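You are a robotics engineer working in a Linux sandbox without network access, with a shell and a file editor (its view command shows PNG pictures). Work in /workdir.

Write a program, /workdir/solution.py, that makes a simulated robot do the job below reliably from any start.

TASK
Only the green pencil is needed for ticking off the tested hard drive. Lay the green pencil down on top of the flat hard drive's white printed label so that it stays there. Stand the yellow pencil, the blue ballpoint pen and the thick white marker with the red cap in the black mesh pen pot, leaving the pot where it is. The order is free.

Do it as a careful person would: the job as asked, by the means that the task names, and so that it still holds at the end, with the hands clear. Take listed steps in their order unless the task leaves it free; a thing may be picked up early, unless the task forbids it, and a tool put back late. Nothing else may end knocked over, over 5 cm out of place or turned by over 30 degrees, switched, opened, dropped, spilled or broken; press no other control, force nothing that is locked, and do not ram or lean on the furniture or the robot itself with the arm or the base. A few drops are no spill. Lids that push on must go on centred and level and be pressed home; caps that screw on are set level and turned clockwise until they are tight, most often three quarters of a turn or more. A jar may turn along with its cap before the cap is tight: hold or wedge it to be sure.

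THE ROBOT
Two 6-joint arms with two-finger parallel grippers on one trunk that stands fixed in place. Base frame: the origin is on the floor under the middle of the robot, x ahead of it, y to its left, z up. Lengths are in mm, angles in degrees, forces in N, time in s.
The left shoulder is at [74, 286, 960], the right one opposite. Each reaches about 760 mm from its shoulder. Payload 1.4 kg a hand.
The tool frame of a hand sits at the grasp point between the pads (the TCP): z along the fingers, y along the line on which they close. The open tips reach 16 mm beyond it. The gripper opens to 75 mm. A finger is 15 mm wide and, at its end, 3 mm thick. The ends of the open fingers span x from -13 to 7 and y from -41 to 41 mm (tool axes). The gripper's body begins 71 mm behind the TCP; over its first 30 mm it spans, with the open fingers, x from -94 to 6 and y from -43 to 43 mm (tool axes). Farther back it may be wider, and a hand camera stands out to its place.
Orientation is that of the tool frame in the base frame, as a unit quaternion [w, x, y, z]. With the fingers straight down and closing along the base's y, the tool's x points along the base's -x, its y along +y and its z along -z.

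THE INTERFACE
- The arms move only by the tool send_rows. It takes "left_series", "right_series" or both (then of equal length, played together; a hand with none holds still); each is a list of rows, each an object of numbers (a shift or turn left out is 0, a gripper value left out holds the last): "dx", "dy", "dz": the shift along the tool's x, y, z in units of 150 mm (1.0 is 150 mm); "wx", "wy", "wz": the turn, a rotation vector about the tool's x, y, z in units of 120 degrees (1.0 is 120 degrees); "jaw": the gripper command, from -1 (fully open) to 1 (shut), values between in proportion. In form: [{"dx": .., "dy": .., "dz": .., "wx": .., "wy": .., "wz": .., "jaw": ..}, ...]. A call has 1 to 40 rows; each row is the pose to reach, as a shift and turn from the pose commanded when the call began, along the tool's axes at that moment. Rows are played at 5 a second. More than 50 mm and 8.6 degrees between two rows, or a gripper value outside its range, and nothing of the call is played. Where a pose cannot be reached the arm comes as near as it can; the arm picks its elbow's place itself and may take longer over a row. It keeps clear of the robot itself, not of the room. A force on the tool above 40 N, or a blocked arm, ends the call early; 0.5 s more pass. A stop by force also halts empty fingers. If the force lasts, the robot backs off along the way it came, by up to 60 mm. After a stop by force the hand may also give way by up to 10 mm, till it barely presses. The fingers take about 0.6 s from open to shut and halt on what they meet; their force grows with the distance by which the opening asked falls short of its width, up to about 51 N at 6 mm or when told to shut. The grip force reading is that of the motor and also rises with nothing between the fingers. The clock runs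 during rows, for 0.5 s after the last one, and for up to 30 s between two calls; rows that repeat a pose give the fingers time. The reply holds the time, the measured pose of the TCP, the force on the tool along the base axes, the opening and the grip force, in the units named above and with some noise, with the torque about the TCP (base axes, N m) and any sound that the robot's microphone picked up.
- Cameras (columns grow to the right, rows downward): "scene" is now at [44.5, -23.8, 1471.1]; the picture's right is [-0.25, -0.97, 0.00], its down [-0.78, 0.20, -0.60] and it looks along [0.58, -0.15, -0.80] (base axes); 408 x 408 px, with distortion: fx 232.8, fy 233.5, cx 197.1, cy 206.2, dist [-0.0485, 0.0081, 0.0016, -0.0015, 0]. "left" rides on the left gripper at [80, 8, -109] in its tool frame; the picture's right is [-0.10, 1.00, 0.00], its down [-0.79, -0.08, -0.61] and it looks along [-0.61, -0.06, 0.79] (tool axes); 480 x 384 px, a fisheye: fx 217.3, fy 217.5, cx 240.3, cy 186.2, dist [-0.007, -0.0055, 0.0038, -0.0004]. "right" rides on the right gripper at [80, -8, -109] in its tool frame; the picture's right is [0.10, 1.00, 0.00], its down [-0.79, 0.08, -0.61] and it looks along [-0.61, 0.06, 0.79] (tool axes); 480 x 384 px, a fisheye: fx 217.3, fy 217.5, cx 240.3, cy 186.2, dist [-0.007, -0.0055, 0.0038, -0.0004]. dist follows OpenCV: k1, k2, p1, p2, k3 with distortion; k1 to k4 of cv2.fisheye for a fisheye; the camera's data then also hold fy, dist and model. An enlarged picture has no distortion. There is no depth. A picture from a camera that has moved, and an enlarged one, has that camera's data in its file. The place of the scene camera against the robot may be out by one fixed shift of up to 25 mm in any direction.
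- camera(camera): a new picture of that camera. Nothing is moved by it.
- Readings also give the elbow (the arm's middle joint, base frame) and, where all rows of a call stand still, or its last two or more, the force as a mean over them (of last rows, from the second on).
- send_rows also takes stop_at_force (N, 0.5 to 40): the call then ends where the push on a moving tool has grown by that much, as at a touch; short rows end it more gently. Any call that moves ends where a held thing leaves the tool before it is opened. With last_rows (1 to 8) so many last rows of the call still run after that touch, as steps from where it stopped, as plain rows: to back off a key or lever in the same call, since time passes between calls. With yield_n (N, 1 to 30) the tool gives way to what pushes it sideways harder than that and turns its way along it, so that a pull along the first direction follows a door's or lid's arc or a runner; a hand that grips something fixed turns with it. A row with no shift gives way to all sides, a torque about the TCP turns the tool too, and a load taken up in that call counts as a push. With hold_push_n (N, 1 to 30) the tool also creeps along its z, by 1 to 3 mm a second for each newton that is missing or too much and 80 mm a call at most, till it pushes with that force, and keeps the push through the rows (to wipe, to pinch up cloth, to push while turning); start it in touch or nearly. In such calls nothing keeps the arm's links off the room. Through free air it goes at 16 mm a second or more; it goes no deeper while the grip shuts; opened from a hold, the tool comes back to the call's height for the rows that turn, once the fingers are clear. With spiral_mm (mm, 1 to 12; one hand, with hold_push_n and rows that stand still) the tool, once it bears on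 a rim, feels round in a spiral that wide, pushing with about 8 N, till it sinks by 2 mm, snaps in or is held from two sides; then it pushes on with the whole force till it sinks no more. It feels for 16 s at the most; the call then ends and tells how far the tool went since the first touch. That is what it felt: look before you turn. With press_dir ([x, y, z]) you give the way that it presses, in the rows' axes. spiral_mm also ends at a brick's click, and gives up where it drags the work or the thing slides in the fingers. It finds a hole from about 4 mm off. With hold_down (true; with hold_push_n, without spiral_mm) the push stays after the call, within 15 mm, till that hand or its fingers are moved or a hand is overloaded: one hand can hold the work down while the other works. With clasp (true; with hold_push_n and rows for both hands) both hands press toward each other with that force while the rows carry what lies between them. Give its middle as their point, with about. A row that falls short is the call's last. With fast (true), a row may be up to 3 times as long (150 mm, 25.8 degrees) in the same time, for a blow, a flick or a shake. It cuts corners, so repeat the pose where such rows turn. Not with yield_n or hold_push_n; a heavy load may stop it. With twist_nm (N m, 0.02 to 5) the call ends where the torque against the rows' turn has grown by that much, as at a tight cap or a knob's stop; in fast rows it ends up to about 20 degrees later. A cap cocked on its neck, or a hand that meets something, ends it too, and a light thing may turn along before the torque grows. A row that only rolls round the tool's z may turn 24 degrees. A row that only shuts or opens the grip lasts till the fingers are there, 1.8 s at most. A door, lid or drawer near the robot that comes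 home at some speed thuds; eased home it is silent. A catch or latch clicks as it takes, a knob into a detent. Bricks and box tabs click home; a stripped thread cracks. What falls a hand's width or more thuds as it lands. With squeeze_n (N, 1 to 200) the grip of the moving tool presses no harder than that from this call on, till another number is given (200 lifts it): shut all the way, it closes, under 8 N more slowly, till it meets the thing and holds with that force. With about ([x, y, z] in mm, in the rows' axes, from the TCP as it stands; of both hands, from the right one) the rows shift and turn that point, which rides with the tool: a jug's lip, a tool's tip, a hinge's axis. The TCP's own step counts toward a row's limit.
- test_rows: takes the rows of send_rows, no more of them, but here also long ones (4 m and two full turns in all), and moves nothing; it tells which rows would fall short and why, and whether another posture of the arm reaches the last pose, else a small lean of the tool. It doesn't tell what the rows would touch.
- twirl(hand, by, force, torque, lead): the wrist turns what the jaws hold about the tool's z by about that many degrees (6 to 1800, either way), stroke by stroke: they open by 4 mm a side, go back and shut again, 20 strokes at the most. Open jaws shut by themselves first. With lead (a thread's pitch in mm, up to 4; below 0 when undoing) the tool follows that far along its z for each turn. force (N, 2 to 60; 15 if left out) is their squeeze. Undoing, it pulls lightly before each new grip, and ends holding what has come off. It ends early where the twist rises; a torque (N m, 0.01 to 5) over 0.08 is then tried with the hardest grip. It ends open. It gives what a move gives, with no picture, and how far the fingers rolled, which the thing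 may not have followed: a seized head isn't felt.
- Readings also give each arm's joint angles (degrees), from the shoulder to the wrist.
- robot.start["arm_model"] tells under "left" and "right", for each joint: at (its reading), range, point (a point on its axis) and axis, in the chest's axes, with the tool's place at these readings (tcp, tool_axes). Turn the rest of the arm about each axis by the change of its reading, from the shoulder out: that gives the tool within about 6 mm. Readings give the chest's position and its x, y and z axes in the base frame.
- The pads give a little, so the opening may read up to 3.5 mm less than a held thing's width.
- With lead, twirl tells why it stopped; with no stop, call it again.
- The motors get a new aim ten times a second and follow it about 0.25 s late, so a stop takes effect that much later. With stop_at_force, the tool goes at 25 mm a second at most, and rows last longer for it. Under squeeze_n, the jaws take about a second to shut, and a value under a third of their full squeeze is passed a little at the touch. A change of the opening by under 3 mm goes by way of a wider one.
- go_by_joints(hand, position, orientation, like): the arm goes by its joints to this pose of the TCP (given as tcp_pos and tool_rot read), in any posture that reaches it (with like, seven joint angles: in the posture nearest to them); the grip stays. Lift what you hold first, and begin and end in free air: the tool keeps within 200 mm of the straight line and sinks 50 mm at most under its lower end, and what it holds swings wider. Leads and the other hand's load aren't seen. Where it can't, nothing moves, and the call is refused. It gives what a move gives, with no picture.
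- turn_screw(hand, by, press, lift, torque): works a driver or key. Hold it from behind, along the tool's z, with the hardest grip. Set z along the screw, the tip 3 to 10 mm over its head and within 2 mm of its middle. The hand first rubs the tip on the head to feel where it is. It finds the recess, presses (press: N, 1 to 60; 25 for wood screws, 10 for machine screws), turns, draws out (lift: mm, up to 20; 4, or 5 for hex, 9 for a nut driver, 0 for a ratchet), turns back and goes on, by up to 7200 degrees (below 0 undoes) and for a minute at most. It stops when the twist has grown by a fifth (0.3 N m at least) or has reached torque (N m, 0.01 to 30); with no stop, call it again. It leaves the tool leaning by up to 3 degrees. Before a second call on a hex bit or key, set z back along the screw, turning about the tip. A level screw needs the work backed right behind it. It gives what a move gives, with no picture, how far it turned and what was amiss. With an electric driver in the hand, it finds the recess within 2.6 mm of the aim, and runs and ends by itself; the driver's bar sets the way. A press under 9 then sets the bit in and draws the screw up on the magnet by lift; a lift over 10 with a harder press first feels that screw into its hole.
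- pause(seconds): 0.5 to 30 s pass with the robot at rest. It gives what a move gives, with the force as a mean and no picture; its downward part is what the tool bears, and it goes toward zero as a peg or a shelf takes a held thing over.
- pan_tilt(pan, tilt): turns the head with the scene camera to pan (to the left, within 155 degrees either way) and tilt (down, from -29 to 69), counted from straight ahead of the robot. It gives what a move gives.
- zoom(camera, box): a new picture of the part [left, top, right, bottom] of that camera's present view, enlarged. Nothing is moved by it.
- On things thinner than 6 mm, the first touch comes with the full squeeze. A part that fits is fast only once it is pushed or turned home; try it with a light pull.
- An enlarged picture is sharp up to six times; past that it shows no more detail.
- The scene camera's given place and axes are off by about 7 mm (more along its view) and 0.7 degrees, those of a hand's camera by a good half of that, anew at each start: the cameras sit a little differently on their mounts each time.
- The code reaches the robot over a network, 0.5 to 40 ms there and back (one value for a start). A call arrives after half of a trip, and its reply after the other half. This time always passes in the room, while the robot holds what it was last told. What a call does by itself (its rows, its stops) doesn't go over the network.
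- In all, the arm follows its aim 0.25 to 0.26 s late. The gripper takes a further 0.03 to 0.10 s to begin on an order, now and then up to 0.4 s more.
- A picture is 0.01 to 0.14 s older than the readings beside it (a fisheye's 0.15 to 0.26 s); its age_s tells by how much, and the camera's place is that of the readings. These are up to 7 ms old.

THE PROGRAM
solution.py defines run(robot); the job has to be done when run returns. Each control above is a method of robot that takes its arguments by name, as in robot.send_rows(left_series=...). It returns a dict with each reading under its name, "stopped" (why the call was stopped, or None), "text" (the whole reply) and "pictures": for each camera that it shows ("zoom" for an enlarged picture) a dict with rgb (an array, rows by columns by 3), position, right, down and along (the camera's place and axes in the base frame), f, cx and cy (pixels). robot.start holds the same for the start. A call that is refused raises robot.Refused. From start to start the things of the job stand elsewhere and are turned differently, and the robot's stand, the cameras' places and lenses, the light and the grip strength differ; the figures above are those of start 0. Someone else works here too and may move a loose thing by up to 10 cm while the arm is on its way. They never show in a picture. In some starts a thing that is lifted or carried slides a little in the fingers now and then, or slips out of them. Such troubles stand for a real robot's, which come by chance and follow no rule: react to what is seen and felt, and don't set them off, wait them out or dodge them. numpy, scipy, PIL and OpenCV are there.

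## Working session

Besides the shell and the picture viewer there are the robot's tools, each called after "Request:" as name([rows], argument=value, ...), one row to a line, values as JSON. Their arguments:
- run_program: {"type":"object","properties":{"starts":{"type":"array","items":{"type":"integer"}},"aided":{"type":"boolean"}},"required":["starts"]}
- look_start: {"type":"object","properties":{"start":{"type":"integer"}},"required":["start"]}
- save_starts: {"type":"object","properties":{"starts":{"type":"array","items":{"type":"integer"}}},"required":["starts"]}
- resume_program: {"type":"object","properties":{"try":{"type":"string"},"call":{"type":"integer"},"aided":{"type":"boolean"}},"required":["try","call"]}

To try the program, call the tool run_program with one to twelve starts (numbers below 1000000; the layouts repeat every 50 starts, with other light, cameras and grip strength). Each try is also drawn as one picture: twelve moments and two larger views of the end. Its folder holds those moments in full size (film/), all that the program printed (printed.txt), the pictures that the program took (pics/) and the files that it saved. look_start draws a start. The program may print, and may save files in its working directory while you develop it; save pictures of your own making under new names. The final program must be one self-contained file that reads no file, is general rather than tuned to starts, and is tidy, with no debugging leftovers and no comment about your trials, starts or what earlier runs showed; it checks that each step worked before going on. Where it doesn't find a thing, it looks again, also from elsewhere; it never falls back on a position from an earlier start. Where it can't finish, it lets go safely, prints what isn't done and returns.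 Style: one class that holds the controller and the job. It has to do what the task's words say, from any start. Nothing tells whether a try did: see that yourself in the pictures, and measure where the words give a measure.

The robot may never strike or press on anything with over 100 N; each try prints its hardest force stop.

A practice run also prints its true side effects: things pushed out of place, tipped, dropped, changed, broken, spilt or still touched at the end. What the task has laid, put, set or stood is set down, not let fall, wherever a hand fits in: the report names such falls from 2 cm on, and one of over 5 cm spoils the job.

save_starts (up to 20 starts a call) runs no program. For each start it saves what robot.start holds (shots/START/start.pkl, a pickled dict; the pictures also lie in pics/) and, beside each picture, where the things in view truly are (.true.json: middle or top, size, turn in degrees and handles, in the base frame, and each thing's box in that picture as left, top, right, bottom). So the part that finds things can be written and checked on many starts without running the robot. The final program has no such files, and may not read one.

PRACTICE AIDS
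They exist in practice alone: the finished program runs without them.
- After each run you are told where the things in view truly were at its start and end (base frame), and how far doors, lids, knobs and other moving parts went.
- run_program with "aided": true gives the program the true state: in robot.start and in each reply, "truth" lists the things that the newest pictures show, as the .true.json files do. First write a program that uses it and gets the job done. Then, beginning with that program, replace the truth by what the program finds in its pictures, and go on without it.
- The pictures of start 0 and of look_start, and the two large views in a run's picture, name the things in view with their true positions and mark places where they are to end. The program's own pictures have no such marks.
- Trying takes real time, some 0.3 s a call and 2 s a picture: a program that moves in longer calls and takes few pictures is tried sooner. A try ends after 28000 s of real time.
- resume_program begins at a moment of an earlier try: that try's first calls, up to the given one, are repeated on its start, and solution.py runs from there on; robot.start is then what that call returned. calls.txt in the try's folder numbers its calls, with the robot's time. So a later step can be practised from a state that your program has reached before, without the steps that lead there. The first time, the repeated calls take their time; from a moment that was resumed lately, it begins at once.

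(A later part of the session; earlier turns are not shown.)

```bash
cd /workdir; ls; ls runs | tail -20; wc -l src/*.py dev/*.py; cat src/00_head.py src/10_geometry.py src/20_pictures.py
```

```text
__pycache__
dev
pics
runs
shots
solution.py
src
src_v1
src_v2
start0
view
009_start8
010_start1
010_start21
010_start3
010_start8
011_start0
011_start11
011_start18
011_start2
011_start24
011_start5
012_start5
013_start0
013_start11
013_start14
013_start18
013_start2
013_start23
013_start24
013_start7
    66 src/00_head.py
    87 src/10_geometry.py
   192 src/20_pictures.py
   349 src/30_things.py
    90 src/40_grips.py
   672 src/50_job.py
    70 dev/base.py
    16 dev/camerr.py
     4 dev/cat.py
    22 dev/exp1.py
    29 dev/exp2.py
    26 dev/exp3.py
    18 dev/geo.py
    15 dev/grip.py
   106 dev/hooks.py
    18 dev/kin.py
    10 dev/layouts.py
    22 dev/lib.py
     7 dev/maps.py
    23 dev/mk_heldset.py
    17 dev/mk_potset.py
     7 dev/mont.py
    18 dev/ortho_t.py
    74 dev/reg_t.py
    17 dev/replay.py
     8 dev/show_pot.py
    12 dev/show_pot2.py
     4 dev/show_tv.py
    10 dev/t_black.py
    29 dev/t_black2.py
    45 dev/t_black3.py
    14 dev/t_clutter.py
    11 dev/t_dbg.py
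    10 dev/t_held.py
     8 dev/t_ik.py
     5 dev/t_label.py
    28 dev/t_pens.py
    37 dev/t_plan.py
    31 dev/t_plot.py
    25 dev/t_rings.py
    15 dev/t_strips.py
    11 dev/t_tips.py
    17 dev/t_tips2.py
    14 dev/touches.py
    11 dev/trace.py
  2320 total
"""Stands three pens in the mesh pot and lays the green pencil on the hard drive's label."""

from collections import Counter
from contextlib import suppress
from functools import cache
from itertools import product

import cv2
import numpy as np
from scipy import ndimage
from scipy.optimize import least_squares
from scipy.spatial import cKDTree
from scipy.spatial.transform import Rotation

UP = np.array([0.0, 0.0, 1.0])

# The arms. Joints: base turn, shoulder, elbow, wrist pitch, wrist yaw, roll.
ARM_BASE = {"left": np.array([60.0, 300.0, 960.0]), "right": np.array([60.0, -300.0, 960.0])}
SHOULDER, UPPER_ARM, FOREARM, WRIST_LINK = 20.0, 264.0, 252.2, 74.0
FOREARM_BEND = np.radians(13.76)
WRIST_TO_TCP = np.array([44.0, 0.0, 166.3])
JOINT_RANGE = np.array([[-140, 140], [-88, 118], [30, 175], [-88, 88], [-88, 88], [-118, 118]], float)
ARM_BALLS = np.array([45, 35, 42, 35, 35, 35, 45.0])
OTHER = {"left": "right", "right": "left"}

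# The map: a top view of the bench at 1 mm a pixel.
BENCH_Z = 760.0
MAP_CORNER, MAP_SIZE = np.array([280.0, -600.0]), (650, 1220)
FIELD_OF_VIEW = 60.0
GRAZING = 2.6

# The hand, in tool axes. A finger's outline is given as (z, least x, greatest x, thickness).
TIP_CORNER = np.array([5.5, 1.8, 16.0])
FINGER = np.array([[16, -10, 6, 3], [0, -16, 7, 7], [-20, -30, 7, 13], [-40, -52, 7, 20], [-62, -92, 7, 28]], float)
CAMERA_AT = np.array([80.0, 0.0, -109.0])
FULL_OPENING, SQUEEZE = 75.0, 25.0
LAYING_ROLLS = (0, -5, 5, -10, 10, -15, 15)

# The pens: length, radius, where they are gripped to be stood up, and their coloured parts as
# (from, to, radius, colour, weight), the main part first. Places count from the rear end.
PENCIL_PAINT = (23, 158)
PENCIL_ENDS = [(0, 10.5, 3.8, "light", 0.15), (0, 10.5, 3.8, "red", 0.1), (158, 167, 2.5, "light", 0.05)]
PENS = {
    "marker": dict(name="white marker", length=135, radius=9.0, grips=(17, 118), parts=[
        (88, 135, 9.5, "red", 0.45), (8, 86, 9.0, "white", 0.4), (0, 8, 9.0, "red", 0.15)]),
    "blue": dict(name="blue ballpoint pen", length=142, radius=5.0, grips=(14, 115), parts=[
        (9, 92, 5.0, "blue", 0.75), (94, 130, 4.8, "outline", 0.2), (1, 8, 2.2, "light", 0.05)]),
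    "yellow": dict(name="yellow pencil", length=172, radius=3.8, grips=(15, 147), parts=[
        (*PENCIL_PAINT, 3.8, "yellow", 0.7), *PENCIL_ENDS]),
    "green": dict(name="green pencil", length=172, radius=3.8, parts=[
        (*PENCIL_PAINT, 3.8, "green", 0.7), *PENCIL_ENDS]),
    "red": dict(name="red ballpoint pen", length=142, radius=5.0, parts=[(9, 92, 5.0, "red", 1.0)]),
    "black": dict(name="black ballpoint pen", length=142, radius=5.0, parts=[
        (10, 124, 5.0, "outline", 0.45), (10, 124, 5.0, "dark", 0.45), (1, 8, 2.2, "light", 0.1)]),
}

# The pot and the drive.
POT_FLOOR, POT_RIM, POT_INSIDE, POT_OUTSIDE = BENCH_Z + 4, BENCH_Z + 98, 37.0, 41.0
POT_RINGS = ((39.5, BENCH_Z + 95), (40.5, BENCH_Z + 6))
SLOT_LEVELS = np.linspace(0.08, 1.45, 9)[:, None]
DRIVE_TOP, DRIVE_SIZE, LABEL_SIZE = BENCH_Z + 9.5, np.array([112.0, 72.0]), np.array([79.5, 62.5])

# The job: these go into the pot, the one that is gripped highest last. The pens that are in it get a wider berth.
FOR_THE_POT = ("blue", "marker", "yellow")
JOB = (*FOR_THE_POT, "green")
BERTH = {"red": 4.0, "black": 5.0}

# ---------------------------------------------------------------- geometry


def unit(v):
    v = np.asarray(v, float)
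    return v / np.maximum(np.linalg.norm(v, axis=-1, keepdims=True), 1e-9)


def level(azimuth):
    """Horizontal unit vector(s) at an azimuth in degrees."""
    a = np.radians(azimuth)
    return np.stack([np.cos(a), np.sin(a), np.zeros_like(a)], -1)


def bearing(v):
    return np.degrees(np.arctan2(v[..., 1], v[..., 0]))


def turn(rotvec):
    """Rotation matrix (or matrices) of a rotation vector in degrees."""
    return Rotation.from_rotvec(np.asarray(rotvec, float), degrees=True).as_matrix()


def rotvec(matrix):
    return Rotation.from_matrix(matrix).as_rotvec(degrees=True)


def apply(matrix, v):
    return np.einsum("...ij,...j->...i", matrix, v)


def tool_axes(azimuth, tilt):
    """Tool whose fingers lean from straight down toward an azimuth, with the camera on the other side."""
    t = np.radians(tilt)[..., None]
    z = np.sin(t) * level(azimuth) - np.cos(t) * UP
    x = -np.cos(t) * level(azimuth) - np.sin(t) * UP
    return np.stack([x, np.cross(z, x), z], -1)


def combinations(*values):
    """All combinations of the given values, as one flat array for each."""
    return [g.ravel() for g in np.meshgrid(*[np.asarray(v, float) for v in values], indexing="ij")]


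def forward(hand, q):
    """TCP, tool axes and (elbow, wrist pitch joint, wrist centre, wrist yaw axis) for joint angles q."""
    a = np.radians(q)[..., None]
    out = level(q[..., 0])

    def pitched(angle):
        return np.cos(angle) * out - np.sin(angle) * UP

    fore = a[..., 1, :] + a[..., 2, :] - np.pi / 2
    pitch = fore + a[..., 3, :]
    elbow = ARM_BASE[hand] + SHOULDER * out + UPPER_ARM * pitched(a[..., 1, :] - np.pi / 2)
    knuckle = elbow + FOREARM * pitched(fore - FOREARM_BEND)
    wrist = knuckle + WRIST_LINK * pitched(pitch)
    z = np.cos(a[..., 4, :]) * pitched(pitch) + np.sin(a[..., 4, :]) * np.cross(UP, out)
    yaw_axis = pitched(pitch + np.pi / 2)
    x = np.cos(a[..., 5, :]) * yaw_axis + np.sin(a[..., 5, :]) * np.cross(z, yaw_axis)
    axes = np.stack([x, np.cross(z, x), z], -1)
    return wrist + apply(axes, WRIST_TO_TCP), axes, (elbow, knuckle, wrist, yaw_axis)


def inverse(hand, tcp, axes):
    """Joint angles for a pose, and the degrees left to the nearest joint limit (below 0: out of reach)."""
    x, z = axes[..., 0], axes[..., 2]
    wrist = tcp - apply(axes, WRIST_TO_TCP) - ARM_BASE[hand]
    out = level(bearing(wrist))
    pitch = np.arctan2(-z[..., 2], (z * out).sum(-1))
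    pitch = pitch + 2 * np.pi * (pitch < -np.pi / 2)
    ahead = (wrist * out).sum(-1) - SHOULDER - WRIST_LINK * np.cos(pitch)
    above = wrist[..., 2] + WRIST_LINK * np.sin(pitch)
    span = np.hypot(ahead, above)

    def corner(a, b, opposite):
        return np.arccos(np.clip((a * a + b * b - opposite * opposite) / (2 * a * b), -1, 1))

    shoulder = np.arctan2(ahead, above) - corner(UPPER_ARM, span, FOREARM)
    elbow = np.pi - corner(UPPER_ARM, FOREARM, span) + FOREARM_BEND
    yaw_axis = -np.sin(pitch)[..., None] * out - np.cos(pitch)[..., None] * UP
    yaw = np.arcsin(np.clip((z * np.cross(UP, out)).sum(-1), -1, 1))
    roll = np.arctan2((x * np.cross(z, yaw_axis)).sum(-1), (x * yaw_axis).sum(-1))
    q = np.degrees(np.stack([np.radians(bearing(wrist)), shoulder, elbow,
                             pitch - shoulder - elbow + np.pi / 2, yaw, roll], -1))
    return q, np.minimum(q - JOINT_RANGE[:, 0], JOINT_RANGE[:, 1] - q).min(-1)


# ---------------------------------------------------------------- pictures
# A view is a picture's dict with "axes" (columns: right, down, along) and "position" in the map's frame.


def as_view(picture):
    axes = np.array([picture["right"], picture["down"], picture["along"]], float).T
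    return dict(picture, axes=Rotation.from_matrix(axes).as_matrix(), position=np.array(picture["position"], float),
                cx=picture["cx"] - 0.5, cy=picture["cy"] - 0.5)


def project(view, points):
    """Pixels (column, row) of points."""
    local = (points - view["position"]) @ view["axes"]
    x, y, z = local[..., 0], local[..., 1], local[..., 2]
    k = view.get("dist")
    if view.get("model") == "fisheye":
        r = np.hypot(x, y) + 1e-9
        angle = np.arctan2(r, z)
        a2 = angle * angle
        scale = angle * (1 + a2 * (k[0] + a2 * (k[1] + a2 * (k[2] + a2 * k[3])))) / r
        u, v = x * scale, y * scale
    else:
        u, v = x / np.maximum(z, 1e-3), y / np.maximum(z, 1e-3)
        if k is not None:
            r2 = u * u + v * v
            scale = 1 + r2 * (k[0] + r2 * (k[1] + r2 * k[4]))
            u, v = (u * scale + 2 * k[2] * u * v + k[3] * (r2 + 2 * u * u),
                    v * scale + k[2] * (r2 + 2 * v * v) + 2 * k[3] * u * v)
    return np.stack([view["cx"] + view["f"] * u, view["cy"] + view.get("fy", view["f"]) * v], -1)


def in_picture(view, points, border=2):
    size = np.array(view["rgb"].shape[1::-1])
    pixels = project(view, points)
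    ahead = unit(points - view["position"]) @ view["axes"][:, 2] > np.cos(np.radians(FIELD_OF_VIEW))
    return ahead & (pixels >= border).all(-1) & (pixels <= size - 1 - border).all(-1)


def sample(image, pixels):
    """Bilinear values of an image at an array of pixels of any shape; 0 outside."""
    flat = pixels.reshape(-1, 2).astype(np.float32)
    grid = np.concatenate([flat, np.zeros((-len(flat) % 1024, 2), np.float32)]).reshape(-1, 1024, 2)
    values = cv2.remap(image, grid, None, cv2.INTER_LINEAR)
    return values.reshape((-1,) + image.shape[2:])[:len(flat)].reshape(pixels.shape[:-1] + image.shape[2:])


def on_plane(origin, rays, height):
    return origin + rays * ((height - origin[2]) / rays[..., 2:])


def blur(image, sigma):
    return cv2.GaussianBlur(image, (0, 0), sigma)


def map_points(height, step=1):
    """The map's grid at a height: rows run along x and columns along y."""
    x, y = np.meshgrid(np.arange(0, MAP_SIZE[0], step), np.arange(0, MAP_SIZE[1], step), indexing="ij")
    return np.stack([x + MAP_CORNER[0], y + MAP_CORNER[1], np.full(x.shape, float(height))], -1)


def zoom_box(view, points):
    """The square part of a view that shows the points."""
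    pixels, size = project(view, points), np.array(view["rgb"].shape[1::-1])
    half = np.clip(np.ptp(pixels, axis=0).max() / 2 + 8, 34, 115)
    middle = np.clip((pixels.min(0) + pixels.max(0)) / 2, half, size - 1 - half)
    return np.concatenate([middle - half, middle + half])


def tile_boxes(view):
    """Parts of the scene camera's view that cover the map at about its grain when enlarged."""
    corners = project(view, map_points(BENCH_Z)[[10, -20]][:, [40, -40]]).reshape(-1, 2)
    size = view["rgb"].shape[0] * view["f"] / 1050
    low, high = corners.min(0).clip(0), corners.max(0).clip(0, view["rgb"].shape[0] - 1)
    counts = np.ceil((high - low - size) / (0.94 * size)).astype(int) + 1
    return [[u, v, u + size, v + size] for u, v in product(*map(np.linspace, low, high - size, counts))]


def top_view(tiles):
    """Blends views from one place into one that looks straight down from there, at 1 mm a pixel on the bench."""
    points = map_points(BENCH_Z)
    total, weights = 0.0, 1e-6
    for tile in tiles:
        weight = cv2.distanceTransform(in_picture(tile, points).astype(np.uint8), cv2.DIST_L2, 3).clip(0, 200) ** 2
        total = total + weight[..., None] * sample(tile["rgb"].astype(np.float32), project(tile, points))
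        weights = weights + weight[..., None]
    eye = tiles[0]["position"]
    return dict(rgb=(total / weights).astype(np.float32), position=eye, f=eye[2] - BENCH_Z,
                axes=np.array([[0.0, 1, 0], [1, 0, 0], [0, 0, -1]]),
                cx=eye[1] - MAP_CORNER[1], cy=eye[0] - MAP_CORNER[0])


def log_grey(view):
    return np.log(view["rgb"].astype(np.float32).mean(-1) + 8)


def grain(image, valid):
    """The fine pattern of a top view, at even contrast."""
    mask = valid.astype(np.float32)

    def smooth(values, sigma):
        return blur(values * mask, sigma) / (blur(mask, sigma) + 1e-4)

    band = smooth(image, 1.5) - smooth(image, 6)
    return band / np.sqrt(smooth(band * band, 6) + 1e-4) * mask


def match_grain(view, hidden, bench, reach, half):
    """Pairs of (ray in the view's own axes, point on the bench) from patches that the view shares with the map."""
    points = map_points(BENCH_Z)
    pixels = project(view, points)
    distance = np.linalg.norm(points - view["position"], axis=-1)
    valid = in_picture(view, points) & (sample(hidden, pixels) == 0)
    valid &= distance < GRAZING * (view["position"][2] - BENCH_Z)
    pattern = grain(sample(log_grey(view), pixels), valid)
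    whole = cv2.blur(valid.astype(np.float32), (2 * half, 2 * half)) > 0.85
    bench = np.pad(bench, reach)
    seen, found = [], []
    for i in range(half, MAP_SIZE[0] - half, half):
        for j in range(half, MAP_SIZE[1] - half, half):
            if not whole[i, j]:
                continue
            fit = cv2.matchTemplate(bench[i - half:i + half + 2 * reach + 1, j - half:j + half + 2 * reach + 1],
                                    pattern[i - half:i + half + 1, j - half:j + half + 1], cv2.TM_CCORR_NORMED)
            a, b = np.unravel_index(np.argmax(fit), fit.shape)
            if 0 < a < 2 * reach and 0 < b < 2 * reach and fit[a, b] > 0.35:
                shift = [a - reach + peak_offset(fit[a - 1:a + 2, b]), b - reach + peak_offset(fit[a, b - 1:b + 2]), 0]
                seen.append(points[i, j])
                found.append(points[i, j] + shift)
    seen, found = np.reshape(seen, (-1, 3)), np.reshape(found, (-1, 3))
    if reach > 5 and len(seen) >= 6:
        _, agree = cv2.estimateAffine2D(seen[:, :2].astype(np.float32), found[:, :2].astype(np.float32),
                                        ransacReprojThreshold=6 if reach > 20 else 4)
        seen, found = seen[agree.ravel() > 0], found[agree.ravel() > 0]
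    return (seen - view["position"]) @ view["axes"], found


def peak_offset(three):
    return 0.5 * (three[0] - three[2]) / (three[0] - 2 * three[1] + three[2] - 1e-9)


def moved(view, pivot, change):
    """The view after a turn (first three numbers) about a pivot and a shift (last three)."""
    spin = turn(change[:3])
    return dict(view, axes=spin @ view["axes"], position=pivot + spin @ (view["position"] - pivot) + change[3:])


def register(view, hidden, bench, pivot, doubt):
    """Turn about the pivot and shift that fit a hand's view to the map; None if none does."""
    change = np.zeros(6)
    for reach, half in ((doubt, 22), (10, 16), (4, 16)):
        rays, points = match_grain(moved(view, pivot, change), hidden, bench, reach, half)
        if len(rays) < 6:
            return None

        def misfit(x):
            trial = moved(view, pivot, x)
            gap = on_plane(trial["position"], rays @ trial["axes"].T, BENCH_Z) - points
            return np.concatenate([gap[:, :2].ravel(), x[:3] / doubt * 10, x[3:] / doubt * 2])

        result = least_squares(misfit, change, loss="cauchy", f_scale=3 if reach > 10 else 0.8)
        change = result.x
    good = np.linalg.norm(result.fun[:-6].reshape(-1, 2), axis=1) < 1.2
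    return change if good.sum() >= 20 and good.mean() > 0.25 else None


def finger_tip(view, guess):
    """Pixel of the dark fingertip near a guess, against a light background; None if it does not stand out."""
    left, top = np.maximum(np.round(guess).astype(int) - 55, 0)
    window = blur(view["rgb"].astype(np.float32).mean(-1), 0.7)[top:top + 120, left:left + 110]
    back, finger = np.median(window[:10]), np.percentile(window, 2)
    _, labels = cv2.connectedComponents((window < (back + finger) / 2).astype(np.uint8))
    rows, columns = np.nonzero(labels == np.bincount(labels[-1], minlength=2)[1:].argmax() + 1)
    if back < 1.4 * finger + 6 or len(rows) < 150 or rows.min() < 10:
        return None
    end = rows < rows.min() + 5
    if np.ptp(columns[end]) > 20:
        return None
    return np.array([left + columns[end].mean(), top + rows[end].mean() - 2.8])


def own_hand_mask(view, tcp, axes, opening):
    """The pixels of a hand's view that its own fingers and body cover."""
    mask = np.zeros(view["rgb"].shape[:2], np.uint8)
    parts = [[[x, side * (opening / 2 + y), z + 2] for z, low, high, thick in FINGER[i:i + 2]
              for x in (low - 2, high + 2) for y in (-3, thick + 3)] for side in (-1, 1) for i in range(4)]
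    parts.append([[x, y, z] for x in (-94, 10) for y in np.linspace(-75, 75, 7) for z in (-60, -100)])
    for part in parts:
        outline = project(view, tcp + np.array(part) @ axes.T).clip(-3000, 3000)
        cv2.fillConvexPoly(mask, cv2.convexHull(outline.astype(np.int32)), 1)
    return mask
```

```bash
cd /workdir; cat src/30_things.py src/40_grips.py
```

```text
# ---------------------------------------------------------------- finding things
# A pen's pose is (centre, direction); the direction points to its tip or cap.


def edge_field(grey):
    """The run of the edges in an image, as (cos, sin) of twice their angle, fading where they are weak."""
    across, down = (cv2.Sobel(blur(grey, 0.7), cv2.CV_32F, *order) / 8 for order in ((1, 0), (0, 1)))
    return np.dstack([down ** 2 - across ** 2, -2 * across * down]) / (across ** 2 + down ** 2 + 4e-4)[..., None]


def doubled(v):
    v = unit(v)
    return np.stack([v[..., 0] ** 2 - v[..., 1] ** 2, 2 * v[..., 0] * v[..., 1]], -1)


def colours(view):
    """How much each pixel shows of each colour that the things have, from 0 to 1."""
    if "colours" not in view:
        rgb = blur(view["rgb"].astype(np.float32), 0.6)
        lit = rgb[rgb.max(-1) > 6]
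        cast = np.median(lit / lit.mean(-1, keepdims=True), axis=0) ** 0.6
        dark = min(np.percentile(lit.mean(-1), 35), 70)
        r, g, b = np.moveaxis(rgb / cast, -1, 0)
        low, high = np.minimum(np.minimum(r, g), b), np.maximum(np.maximum(r, g), b)

        def share(excess, start, full, of=np.maximum(high, blur(high, 3))):
            return np.clip((excess / (of + 15) - start) / (full - start), 0, 1)

        maps = dict(red=share(r - np.maximum(g, b) - (g - b).clip(0), 0.08, 0.38),
                    yellow=share(np.minimum(r, g) - b - (g - r).clip(0), 0.18, 0.45),
                    green=share(g - np.maximum(r, b), 0.06, 0.28, high), blue=share(b - np.maximum(r, g), 0.09, 0.28),
                    white=np.clip((low - 1.8 * dark) / (dark + 20), 0, 1) * (1 - share(high - low, 0.2, 0.32)),
                    light=np.clip((high - 1.4 * dark) / (1.5 * dark + 15), 0, 1), vivid=share(high - low, 0.2, 0.4),
                    dark=blur(log_grey(view), 1.2) * -4, outline=edge_field(log_grey(view)))
        view["colours"] = {name: image.astype(np.float32) for name, image in maps.items()}
    return view["colours"]


def part_scores(view, kind, centres, directions, spacing=2.0, parts=None):
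    """For each pose of a pen and each of its parts, how well the part stands out there (1 at best)."""
    pen, maps = PENS[kind], colours(view)
    sideways = unit(np.cross(directions, centres - view["position"]))[..., None, :]
    scores = []
    for start, end, radius, colour, _ in parts or pen["parts"]:
        count = max(2, round((end - start) / spacing))
        beyond = np.arange(spacing / 2, 6, spacing)
        along = start + (np.arange(count) + 0.5) * (end - start) / count
        stations = np.concatenate([along, start - beyond, end + beyond]) - pen["length"] / 2
        axis = centres[..., None, :] + stations[:, None] * directions[..., None, :]
        middle = project(view, axis)
        side = project(view, axis + sideways) - middle

        def strips(name, offsets):
            return np.stack([sample(maps[name], middle + offset * side) for offset in offsets])

        if colour == "outline":
            run = doubled(middle[..., count - 1:count, :] - middle[..., :1, :])
            scores.append((strips(colour, (-radius, radius)) * run).sum(-1).mean(0)[..., :count].mean(-1))
            continue
        inner = strips(colour, np.array([-0.65, 0, 0.65]) * radius)
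        if colour == "dark":
            ridge = inner.mean(0) - strips(colour, (-radius - 2.5, radius + 2.5)).max(0)
            scores.append(ridge.clip(0, 1)[..., :count].mean(-1))
            continue
        if colour not in ("white", "light"):
            glare = strips("white", np.array([-0.65, 0, 0.65]) * radius)
            inner = np.maximum(inner, glare * np.maximum(inner.max(0), 0.25 * (colour == "green")))
        inner, outer = inner.mean(0), strips(colour, (-radius - 3, radius + 3)).mean(0)
        spill = inner[..., count:].sum(-1) * spacing / (end - start) * (0.6 if colour != "light" else 0)
        scores.append((inner - outer)[..., :count].mean(-1) - spill)
    return np.stack(scores, -1)


def pen_score(views, kind, centres, directions, spacing=2.0):
    weights = [part[4] for part in PENS[kind]["parts"]]
    return sum(part_scores(view, kind, centres, directions, spacing) @ weights for view in views) / len(views)


def climb(score, start, steps, rounds=6):
    """Pattern search for the greatest score(rows of parameters), with shrinking steps."""
    best, steps = np.array(start, float), np.array(steps, float)
    pattern = np.stack(combinations(*[(0, -1, 1)] * len(best)), -1)
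    for _ in range(rounds):
        for _ in range(6):
            values = score(best + pattern * steps)
            best = best + pattern[values.argmax()] * steps
            if values.argmax() == 0:
                break
        steps = steps * 0.6
    return best, values.max()


def settle_lying_pen(view, kind, centre, heading):
    """The best fit of a lying pen near a guess: a dict of centre, direction, score and the parts' scores."""
    def place(x):
        return centre + x[..., :1] * level(heading) + x[..., 1:2] * level(heading + 90), level(heading + x[..., 2])

    x, score = climb(lambda x: pen_score([view], kind, *place(x)), np.zeros(3), [2, 1, 1.2])
    return dict(centre=place(x)[0], direction=place(x)[1], score=score, parts=part_scores(view, kind, *place(x)))


def find_lying_pen(view, kind, floor=BENCH_Z):
    """The pen as it lies on a level surface, or None."""
    pen = PENS[kind]
    start, end, _, colour, _ = pen["parts"][0]
    image = colours(view)[colour]
    seeds = map_points(floor + pen["radius"], 2).reshape(-1, 3)
    seeds = seeds[sample(image, project(view, seeds)) > 0.3]
    if len(seeds) == 0:
        return None
    flanks = [sum(sample(image, project(view, seeds + side * (pen["radius"] + 4) * level(angle))) for side in (-1, 1))
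              for angle in (0, 45, 90, 135)]
    ridge = sample(image, project(view, seeds)) - np.min(flanks, 0) / 2
    seeds = seeds[np.argsort(-ridge)[:3000:2]]
    angles = np.arange(0, 360, 4.0)
    centres = seeds[:, None] + level(angles) * (pen["length"] - start - end) / 2
    scores = pen_score([view], kind, centres, np.broadcast_to(level(angles), centres.shape), spacing=11.0)
    fits = []
    for _ in range(5):
        i, j = np.unravel_index(scores.argmax(), scores.shape)
        scores[(np.linalg.norm(centres - centres[i, j], axis=-1) < 25) & (level(angles) @ level(angles[j]) > 0)] = -1
        fits.append(settle_lying_pen(view, kind, centres[i, j], angles[j]))
    fits = [fit for fit in fits if fit["score"] > 0.45 and fit["parts"][1:].max() > 0.15]
    return max(fits, key=lambda fit: fit["score"], default=None)


def pencil_scale(view, pencil):
    """How long the pencil's painted part looks, as a share of its true length."""
    ends = []
    for station, inward in zip(PENCIL_PAINT, (1, -1)):
        along = station - PENS["green"]["length"] / 2 + inward * np.arange(-5, 12, 0.1)
        across = np.cross(UP, pencil["direction"]) * np.linspace(-1.5, 1.5, 5)[:, None, None]
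        strip = pencil["centre"] + 3.3 * UP + along[:, None] * pencil["direction"] + across
        profile = sample(view["rgb"], project(view, strip)).mean(0)
        gap = np.linalg.norm(profile - profile[-50:].mean(0), axis=-1)
        rise = (gap[:-20] - gap[20:]) / (gap[20:] + 40)
        near = slice(max(rise[:90].argmax() - 5, 0), rise[:90].argmax() + 25)
        slope = (-np.gradient(gap))[near].clip(0) ** 2
        ends.append(slope @ along[near] / (slope.sum() + 1e-9))
    return (ends[1] - ends[0]) / (PENCIL_PAINT[1] - PENCIL_PAINT[0])


def map_scale(view):
    """How large the top view shows things, by the pencils."""
    pencils = [find_lying_pen(view, kind) for kind in ("yellow", "green")]
    scales = np.clip([pencil_scale(view, pencil) for pencil in pencils if pencil is not None], 0.95, 1.05)
    return (scales.sum() + 0.3) / (len(scales) + 0.3)


def find_pot(views):
    """The pot's middle on the bench and how well its two rings show there (1 at best)."""
    total = 0.0
    offsets = np.stack(np.meshgrid(np.arange(-44, 45.0), np.arange(-44, 45.0)), -1)
    for radius, height in POT_RINGS:
        points = map_points(height)
        band = np.exp(-0.5 * ((np.linalg.norm(offsets, axis=-1) - radius) / 1.2) ** 2)
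        kernel = -doubled(offsets) * (band / band.sum())[..., None]
        for view in views:
            field = edge_field(sample(log_grey(view), project(view, points))) * in_picture(view, points)[..., None]
            total = total + sum(cv2.filter2D(field[..., k], -1, kernel[..., k]) for k in (0, 1)) / (2 * len(views))
    points = map_points(BENCH_Z)
    i, j = np.unravel_index(total[1:-1, 1:-1].argmax(), np.subtract(total.shape, 2))
    shift = [peak_offset(total[i:i + 3, j + 1]), peak_offset(total[i + 1, j:j + 3]), 0]
    return points[i + 1, j + 1] + np.clip(shift, -1, 1), total[i + 1, j + 1]


def label_score(view, centres, headings):
    """How well the drive's label fits at each pose: evenly light inside, and darker just outside each of its sides."""
    def brightness(places):
        points = (centres[..., None, None, :] + places[..., :1] * level(headings)[..., None, None, :]
                  + places[..., 1:] * level(headings + 90)[..., None, None, :])
        return sample(view["rgb"], project(view, points)).min(-1).astype(np.float32)

    def along_sides(depths):
        return brightness(np.concatenate([sides * LABEL_SIZE / 2 - depth * np.trunc(sides) for depth in depths], 1))

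    steps = np.linspace(-0.85, 0.85, 12)
    sides = np.array([[np.roll([sign, step], axis) for step in steps] for axis in (0, 1) for sign in (-1, 1)])
    face = brightness(np.stack(combinations(steps, steps), -1)[None] * LABEL_SIZE / 2)
    white = np.percentile(face, 75, axis=-1, keepdims=True) + 5

    def shade(values):
        return (np.abs(values / white - 1) / 0.3 - 0.15).clip(0, 1).mean(-1)

    contrast = shade(along_sides((-1.5, -4))) - shade(along_sides((1.5, 4)))
    return (contrast.mean(-1) + contrast.min(-1)) / 2 - shade(face)[..., 0]


def settle_label(view, centre, heading):
    """The best fit of the label near a guess: a dict of centre, heading of its long side and score."""
    x, score = climb(lambda x: label_score(view, x[..., :3] * [1, 1, 0] + DRIVE_TOP * UP, x[..., 2]),
                     [centre[0], centre[1], heading], [2, 2, 3])
    return dict(centre=np.array([x[0], x[1], DRIVE_TOP]), heading=x[2], score=score)


def find_label(view):
    """The label on the hard drive, or None."""
    points = map_points(DRIVE_TOP, 2)
    white = sample(colours(view)["white"], project(view, points))
    patches = blur(white, 10) - blur(white, 30)
    fits = []
    for i, j in np.argwhere((patches == ndimage.maximum_filter(patches, 15)) & (patches > 0.15)):
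        x, y, headings = combinations(np.arange(-15, 16, 3), np.arange(-15, 16, 3), np.arange(0, 180, 6))
        centres = points[i, j] + np.stack([x, y, 0 * x], -1)
        best = label_score(view, centres, headings).argmax()
        fits.append(settle_label(view, centres[best], headings[best]))
    return max([fit for fit in fits if fit["score"] > 0.4], key=lambda fit: fit["score"], default=None)


def on_label(label, point):
    """A point's place along and across the label, from its middle."""
    return level(label["heading"] + np.array([0, 90])) @ (point - label["centre"])


def drive_points(label, height):
    along, across = combinations(*[np.linspace(-size / 2, size / 2, 16) for size in DRIVE_SIZE])
    offsets = np.stack([along, across], 1) @ level(label["heading"] + np.array([0, 90]))
    return label["centre"] * [1, 1, 0] + offsets + height * UP


def shows_label(view, label):
    """Whether a view, in which the label may be partly hidden, shows it in the same place."""
    seen = settle_label(view, label["centre"], label["heading"])
    white = sample(colours(view)["white"], project(view, drive_points(label, DRIVE_TOP))).mean()
    return white > 0.2 and np.linalg.norm(seen["centre"] - label["centre"]) < 8


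def pen_axis(kind, pen, spacing=4.0):
    half = PENS[kind]["length"] / 2
    return pen["centre"] + np.linspace(-half, half, round(2 * half / spacing))[:, None] * pen["direction"]


def standing_pose(kind, pot, foot, top):
    """Centre and way up of a pen in the pot, from its offsets (x, y) on the floor and at the height of the rim."""
    foot = pot + np.insert(foot, 2, POT_FLOOR - BENCH_Z, -1)
    up = unit(pot + np.insert(top, 2, POT_RIM - BENCH_Z, -1) - foot)
    return foot + up * PENS[kind]["length"] / 2, up


def crowding(kind, centres, directions, taken):
    """How deep a pen would reach into the pens in taken."""
    others = cKDTree(np.concatenate([pen_axis(*item) for item in taken.items()] + [np.zeros((1, 3))]))
    line = centres[..., None, :] + np.linspace(-60, 60, 5)[:, None] * directions[..., None, :]
    return (PENS[kind]["radius"] + 5 - others.query(line)[0]).clip(0).mean(-1)


def find_standing_pen(views, kind, pot, taken):
    """The best fit of a pen that stands in the pot, apart from the pens in taken: centre, direction and score."""
    room = POT_INSIDE - PENS[kind]["radius"] + 1

    def score(x, sign, spacing):
        centres, ups = standing_pose(kind, pot, x[..., :2], x[..., 2:])
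        foot, top = np.linalg.norm(x[..., :2], axis=-1), np.linalg.norm(x[..., 2:], axis=-1)
        misplaced = crowding(kind, centres, ups, taken) + (foot - room - 2).clip(0) + (top - room).clip(0)
        return pen_score(views, kind, centres, sign * ups, spacing) - 0.05 * misplaced + 0.001 * top

    disc = np.stack(combinations(np.arange(-32, 33, 8), np.arange(-32, 33, 8)), -1)
    disc = disc[np.linalg.norm(disc, axis=1) <= room + 1]
    radius, angle = combinations(np.array([0.3, 0.6, 0.8, 0.98]) * room, np.arange(0, 360, 9))
    tops = radius[:, None] * level(angle)[:, :2]
    starts = np.hstack([np.repeat(disc, len(tops), 0), np.tile(tops, (len(disc), 1))])
    fits = []
    for sign in (-1, 1):
        start = starts[score(starts, sign, 10.0).argmax()]
        x, value = climb(lambda x: score(x, sign, 4.0), start, [4, 4, 2, 2], rounds=4)
        centre, up = standing_pose(kind, pot, x[:2], x[2:])
        fits.append(dict(centre=centre, direction=sign * up, score=value))
    return max(fits, key=lambda fit: fit["score"])


def find_leaning_pen(views, kind, pot, taken):
    """The same for a pen that hardly shows: it is sought only leaning on the rim, and rather far from the others."""
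    angle, foot, top = combinations(np.arange(0, 360, 2), (16, 20, 24), (31, 33))
    out = level(angle)[:, :2]
    centres, ups = standing_pose(kind, pot, foot[:, None] * out, top[:, None] * out)
    scores = pen_score(views, kind, centres, -ups)
    company = sum(np.exp(-np.linalg.norm(centres - pen["centre"], axis=1) / 30) for pen in taken.values())
    best = (scores - 0.5 * company).argmax()
    return dict(centre=centres[best], direction=-ups[best], score=scores[best])


def find_held_pen(views, kind, pen, grip, axes):
    """The best fit of a pen near where it is taken to be, if it may have shifted or swung about the grip; None unless
    it shows there from two sides. Its outline counts too, as its colours fade against a light background."""
    across = np.cross(pen["direction"], axes[:, 1])
    outline = [(12, PENS[kind]["length"] - 16, PENS[kind]["radius"], "outline", 1.0)]

    def place(x):
        spin = turn(x[..., 3:4] * axes[:, 1] + x[..., 4:5] * across)
        shift = x[..., :3] @ np.stack([pen["direction"], axes[:, 1], across])
        return grip + shift + apply(spin, pen["centre"] - grip), apply(spin, pen["direction"])

    def shown(x, spacing):
        return np.array([0.65 * pen_score([view], kind, *place(x), spacing)
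                         + 0.35 * part_scores(view, kind, *place(x), spacing, outline)[..., 0] for view in views])

    def score(x, spacing):
        return shown(x, spacing).mean(0) - ((x / [150, 130, 130, 300, 40]) ** 2).sum(-1)

    shifts = np.arange(-28, 29, 4)
    starts = np.stack(combinations([0], shifts, shifts, np.arange(-48, 49, 4), [-4, 0, 4]), -1)
    scores, fits = score(starts, 14.0), []
    for _ in range(3):
        start = starts[scores.argmax()]
        scores[np.abs(starts - start).max(1) < 9] = -1
        fits.append(climb(lambda x: score(x, 4.0), start, [6, 2, 2, 1.5, 1.5], rounds=5))
    x, value = max(fits, key=lambda fit: fit[1])
    sides = level(bearing(np.array([view["position"] for view in views]) - grip))[shown(x, 4.0) > 0.42]
    if np.abs(np.cross(sides[:, None], sides)).max(initial=0) < 0.4:
        return None
    return dict(centre=place(x)[0], direction=place(x)[1], score=value)


def find_front_edge(view):
    """The bench's front edge, as x at y = 0 and its slope: the farthest long straight line before the things."""
    rise = np.abs(np.gradient(blur(sample(log_grey(view), project(view, map_points(BENCH_Z))), 1.0), axis=0))
    x, slope = np.meshgrid(np.arange(300, 500.0), np.linspace(-0.06, 0.06, 41), indexing="ij")
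    y = np.arange(-420, 421, 10.0)
    rows = x[..., None] + slope[..., None] * y - MAP_CORNER[0]
    strength = np.percentile(sample(rise, np.stack([y - MAP_CORNER[1] + 0 * rows, rows], -1)), 25, axis=-1)
    i = np.nonzero(strength.max(1) > 0.6 * strength.max())[0].max()
    return x[i, 0], slope[0, strength[i].argmax()]


def find_clutter(view, known, edge):
    """Points on the outside of whatever may stand where the top view shows neither bare bench nor a known thing."""
    def disc(size):
        return cv2.getStructuringElement(cv2.MORPH_ELLIPSE, (size, size))

    grey = blur(log_grey(view), 1.2)
    sharp = np.hypot(*np.gradient(grey))
    points = map_points(BENCH_Z)
    bench = points[..., 0] > edge[0] + edge[1] * points[..., 1] + 6
    shown = cv2.erode((view["rgb"].max(-1) > 0).astype(np.uint8), disc(9)) > 0
    busy = (sharp > 5.5 * np.median(sharp[bench & shown])) | (colours(view)["vivid"] > 0.5) | ~shown
    spared = np.zeros(grey.shape, np.uint8)
    for outline in known:
        cv2.fillConvexPoly(spared, cv2.convexHull(project(view, outline).astype(np.int32)), 1)
    mask = (busy & bench & (cv2.dilate(spared, disc(19)) == 0)).astype(np.uint8)
    _, labels, stats, _ = cv2.connectedComponentsWithStats(mask)
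    mask &= (stats[:, cv2.CC_STAT_AREA] > 220)[labels]
    mask = ndimage.binary_fill_holes(cv2.morphologyEx(mask, cv2.MORPH_CLOSE, disc(15)))
    mask = cv2.morphologyEx(mask.astype(np.uint8), cv2.MORPH_OPEN, disc(11))
    grid = np.stack([map_points(BENCH_Z + height, 8) for height in range(0, 140, 8)], 2)
    pixels = project(view, grid).clip(0, np.subtract(mask.shape[::-1], 1))
    solid = np.logical_and.accumulate(sample(mask, pixels) > 0, axis=2)
    return grid[solid & ~ndimage.binary_erosion(solid, border_value=1)]


# ---------------------------------------------------------------- the hand and its grips
# A grip is a dict of hand, kind, cost, and the pen's centre and direction in tool axes.


def hand_balls(opening, grip=None):
    """The hand, with the pen in it, as rows of (x, y, z, radius) in tool axes."""
    balls = [[x, y, -86, 18] for x in (-78, -44, -10) for y in (-28, 0, 28)]
    balls += [[-44, 0, -118, 32], [-44, 0, -145, 32], [15, 0, -125, 14], [48, 0, -120, 14], [*CAMERA_AT, 22]]
    for z in (13, 6, -2, -12, -24, -38, -54):
        low, high, thick = (np.interp(-z, -FINGER[:, 0], FINGER[:, k]) for k in (1, 2, 3))
        balls += [[x, side * (opening + thick) / 2, z, thick / 2]
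                  for x in np.linspace(low + thick / 2, high - thick / 2, 3) for side in (-1, 1)]
    if grip is not None:
        balls += [[*point, PENS[grip["kind"]]["radius"]] for point in pen_axis(grip["kind"], grip, 9)]
    return np.array(balls)


def grips(kind, stations):
    """Grips of a lying pen with the fingertips on the ground; stations are (place, end that faces the camera)."""
    pen = PENS[kind]
    for hand, (station, end), pitch in product(OTHER, stations, (-45, -38, -30, -20, -10, 0, 10, 20, 29, 37)):
        sin, cos = np.sin(np.radians(pitch)), np.cos(np.radians(pitch))
        x = -2 - 5 * np.clip(pitch / 15, -1, 1)
        corner = FINGER[0, 1] if pitch > 0 else FINGER[0, 2]
        point = np.array([x, 0, FINGER[0, 0] - (pen["radius"] - (x - corner) * sin) / cos])
        direction = end * np.array([cos, 0, sin])
        yield dict(hand=hand, kind=kind, point=point, end=end, cost=(pitch / 25) ** 2, direction=direction,
                   centre=point + (pen["length"] / 2 - station) * direction)


def holding_poses(grip, centres, directions, fingers):
    """Tool poses that bring the gripped pen to the given poses, with the fingers pointing the given way."""
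    def frame(first, second):
        second = unit(second - (second * first).sum(-1, keepdims=True) * first)
        return np.stack([first, second, np.cross(first, second)], -1)

    axes = frame(directions, fingers) @ frame(grip["direction"], UP).T
    return centres - apply(axes, grip["centre"]), axes


def shortfall(room, wanted, least):
    """A cost that is 0 with the wanted room, 1 with the least, and endless below that."""
    return np.where(room < least, np.inf, ((wanted - room).clip(0) / (wanted - least)) ** 2)


def pot_slots(kinds, others, front, breadth):
    """The best ways for the first of these pens to stand in the pot such that the rest find room too: offsets on the
    floor and at the rim, and costs. Others are (offsets at the SLOT_LEVELS, radius). The marker stands by itself and
    needs the most room for the fingers, so it is best at the front; the thin pens lean over till they meet the rim."""
    radius, upright = PENS[kinds[0]]["radius"], kinds[0] == "marker"
    room = POT_INSIDE - radius
    if upright:
        angle, foot = combinations(np.arange(0, 360, 8), (0, 8, 14, 19))
        top = rest = foot + 2
        cost = 4 * (0.6 - level(angle)[:, :2] @ front).clip(0) ** 3
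    else:
        angle, foot, top = combinations(np.arange(0, 360, 6), (9, 12, 15, 18), room - np.array([6, 9, 12]))
        rest = np.full(len(top), room)
        cost = ((room - top) / 12) ** 2 + shortfall(top - foot, 12, 7.5) + 2 * shortfall(foot, 16, 8)
    foot, top, rest = (offset[:, None] * level(angle)[:, :2] for offset in (foot, top, rest))
    way_in, let_go, resting = (foot[:, None] + SLOT_LEVELS * (end - foot)[:, None] for end in (foot, top, rest))
    for line, other_radius in others:
        for own, weight in ((way_in, 4), (let_go, 4), (resting, 3)):
            gap = np.linalg.norm(own - line, axis=-1).min(-1) - radius - other_radius
            cost = cost + weight * ((11 - gap).clip(0) / 11) ** 2 + 10 * (-gap).clip(0)
    best = np.argsort(cost)[:breadth]
    if kinds[1:]:
        cost[best] += [pot_slots(kinds[1:], [*others, (resting[i], radius)], front, 3)[2].min() for i in best]
    return foot[best], top[best], cost[best]


def distance_to(obstacles, points):
    """Distance from points to the nearest obstacle, given as (tree of points, radius), up to about 100 mm."""
    return np.min([tree.query(points, distance_upper_bound=radius + 100)[0] - radius for tree, radius in obstacles],
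                  axis=0).clip(max=100)


def screened(eyes, points, centres, radii):
    """For each eye, the share of the points that balls hide from it."""
    rays, offsets = points - eyes[..., None, :], centres - eyes[..., None, :]
    along = (unit(rays) @ np.swapaxes(offsets, -1, -2)).clip(0)
    in_line = (offsets ** 2).sum(-1)[..., None, :] - along ** 2 < radii ** 2
    return (in_line & (along < np.linalg.norm(rays, axis=-1, keepdims=True))).any(-1).mean(-1)


def between(start, goal, share):
    """The pose a share of the straight way from one pose to another."""
    return start[0] + share * (goal[0] - start[0]), turn(share * rotvec(goal[1] @ start[1].T)) @ start[1]
```

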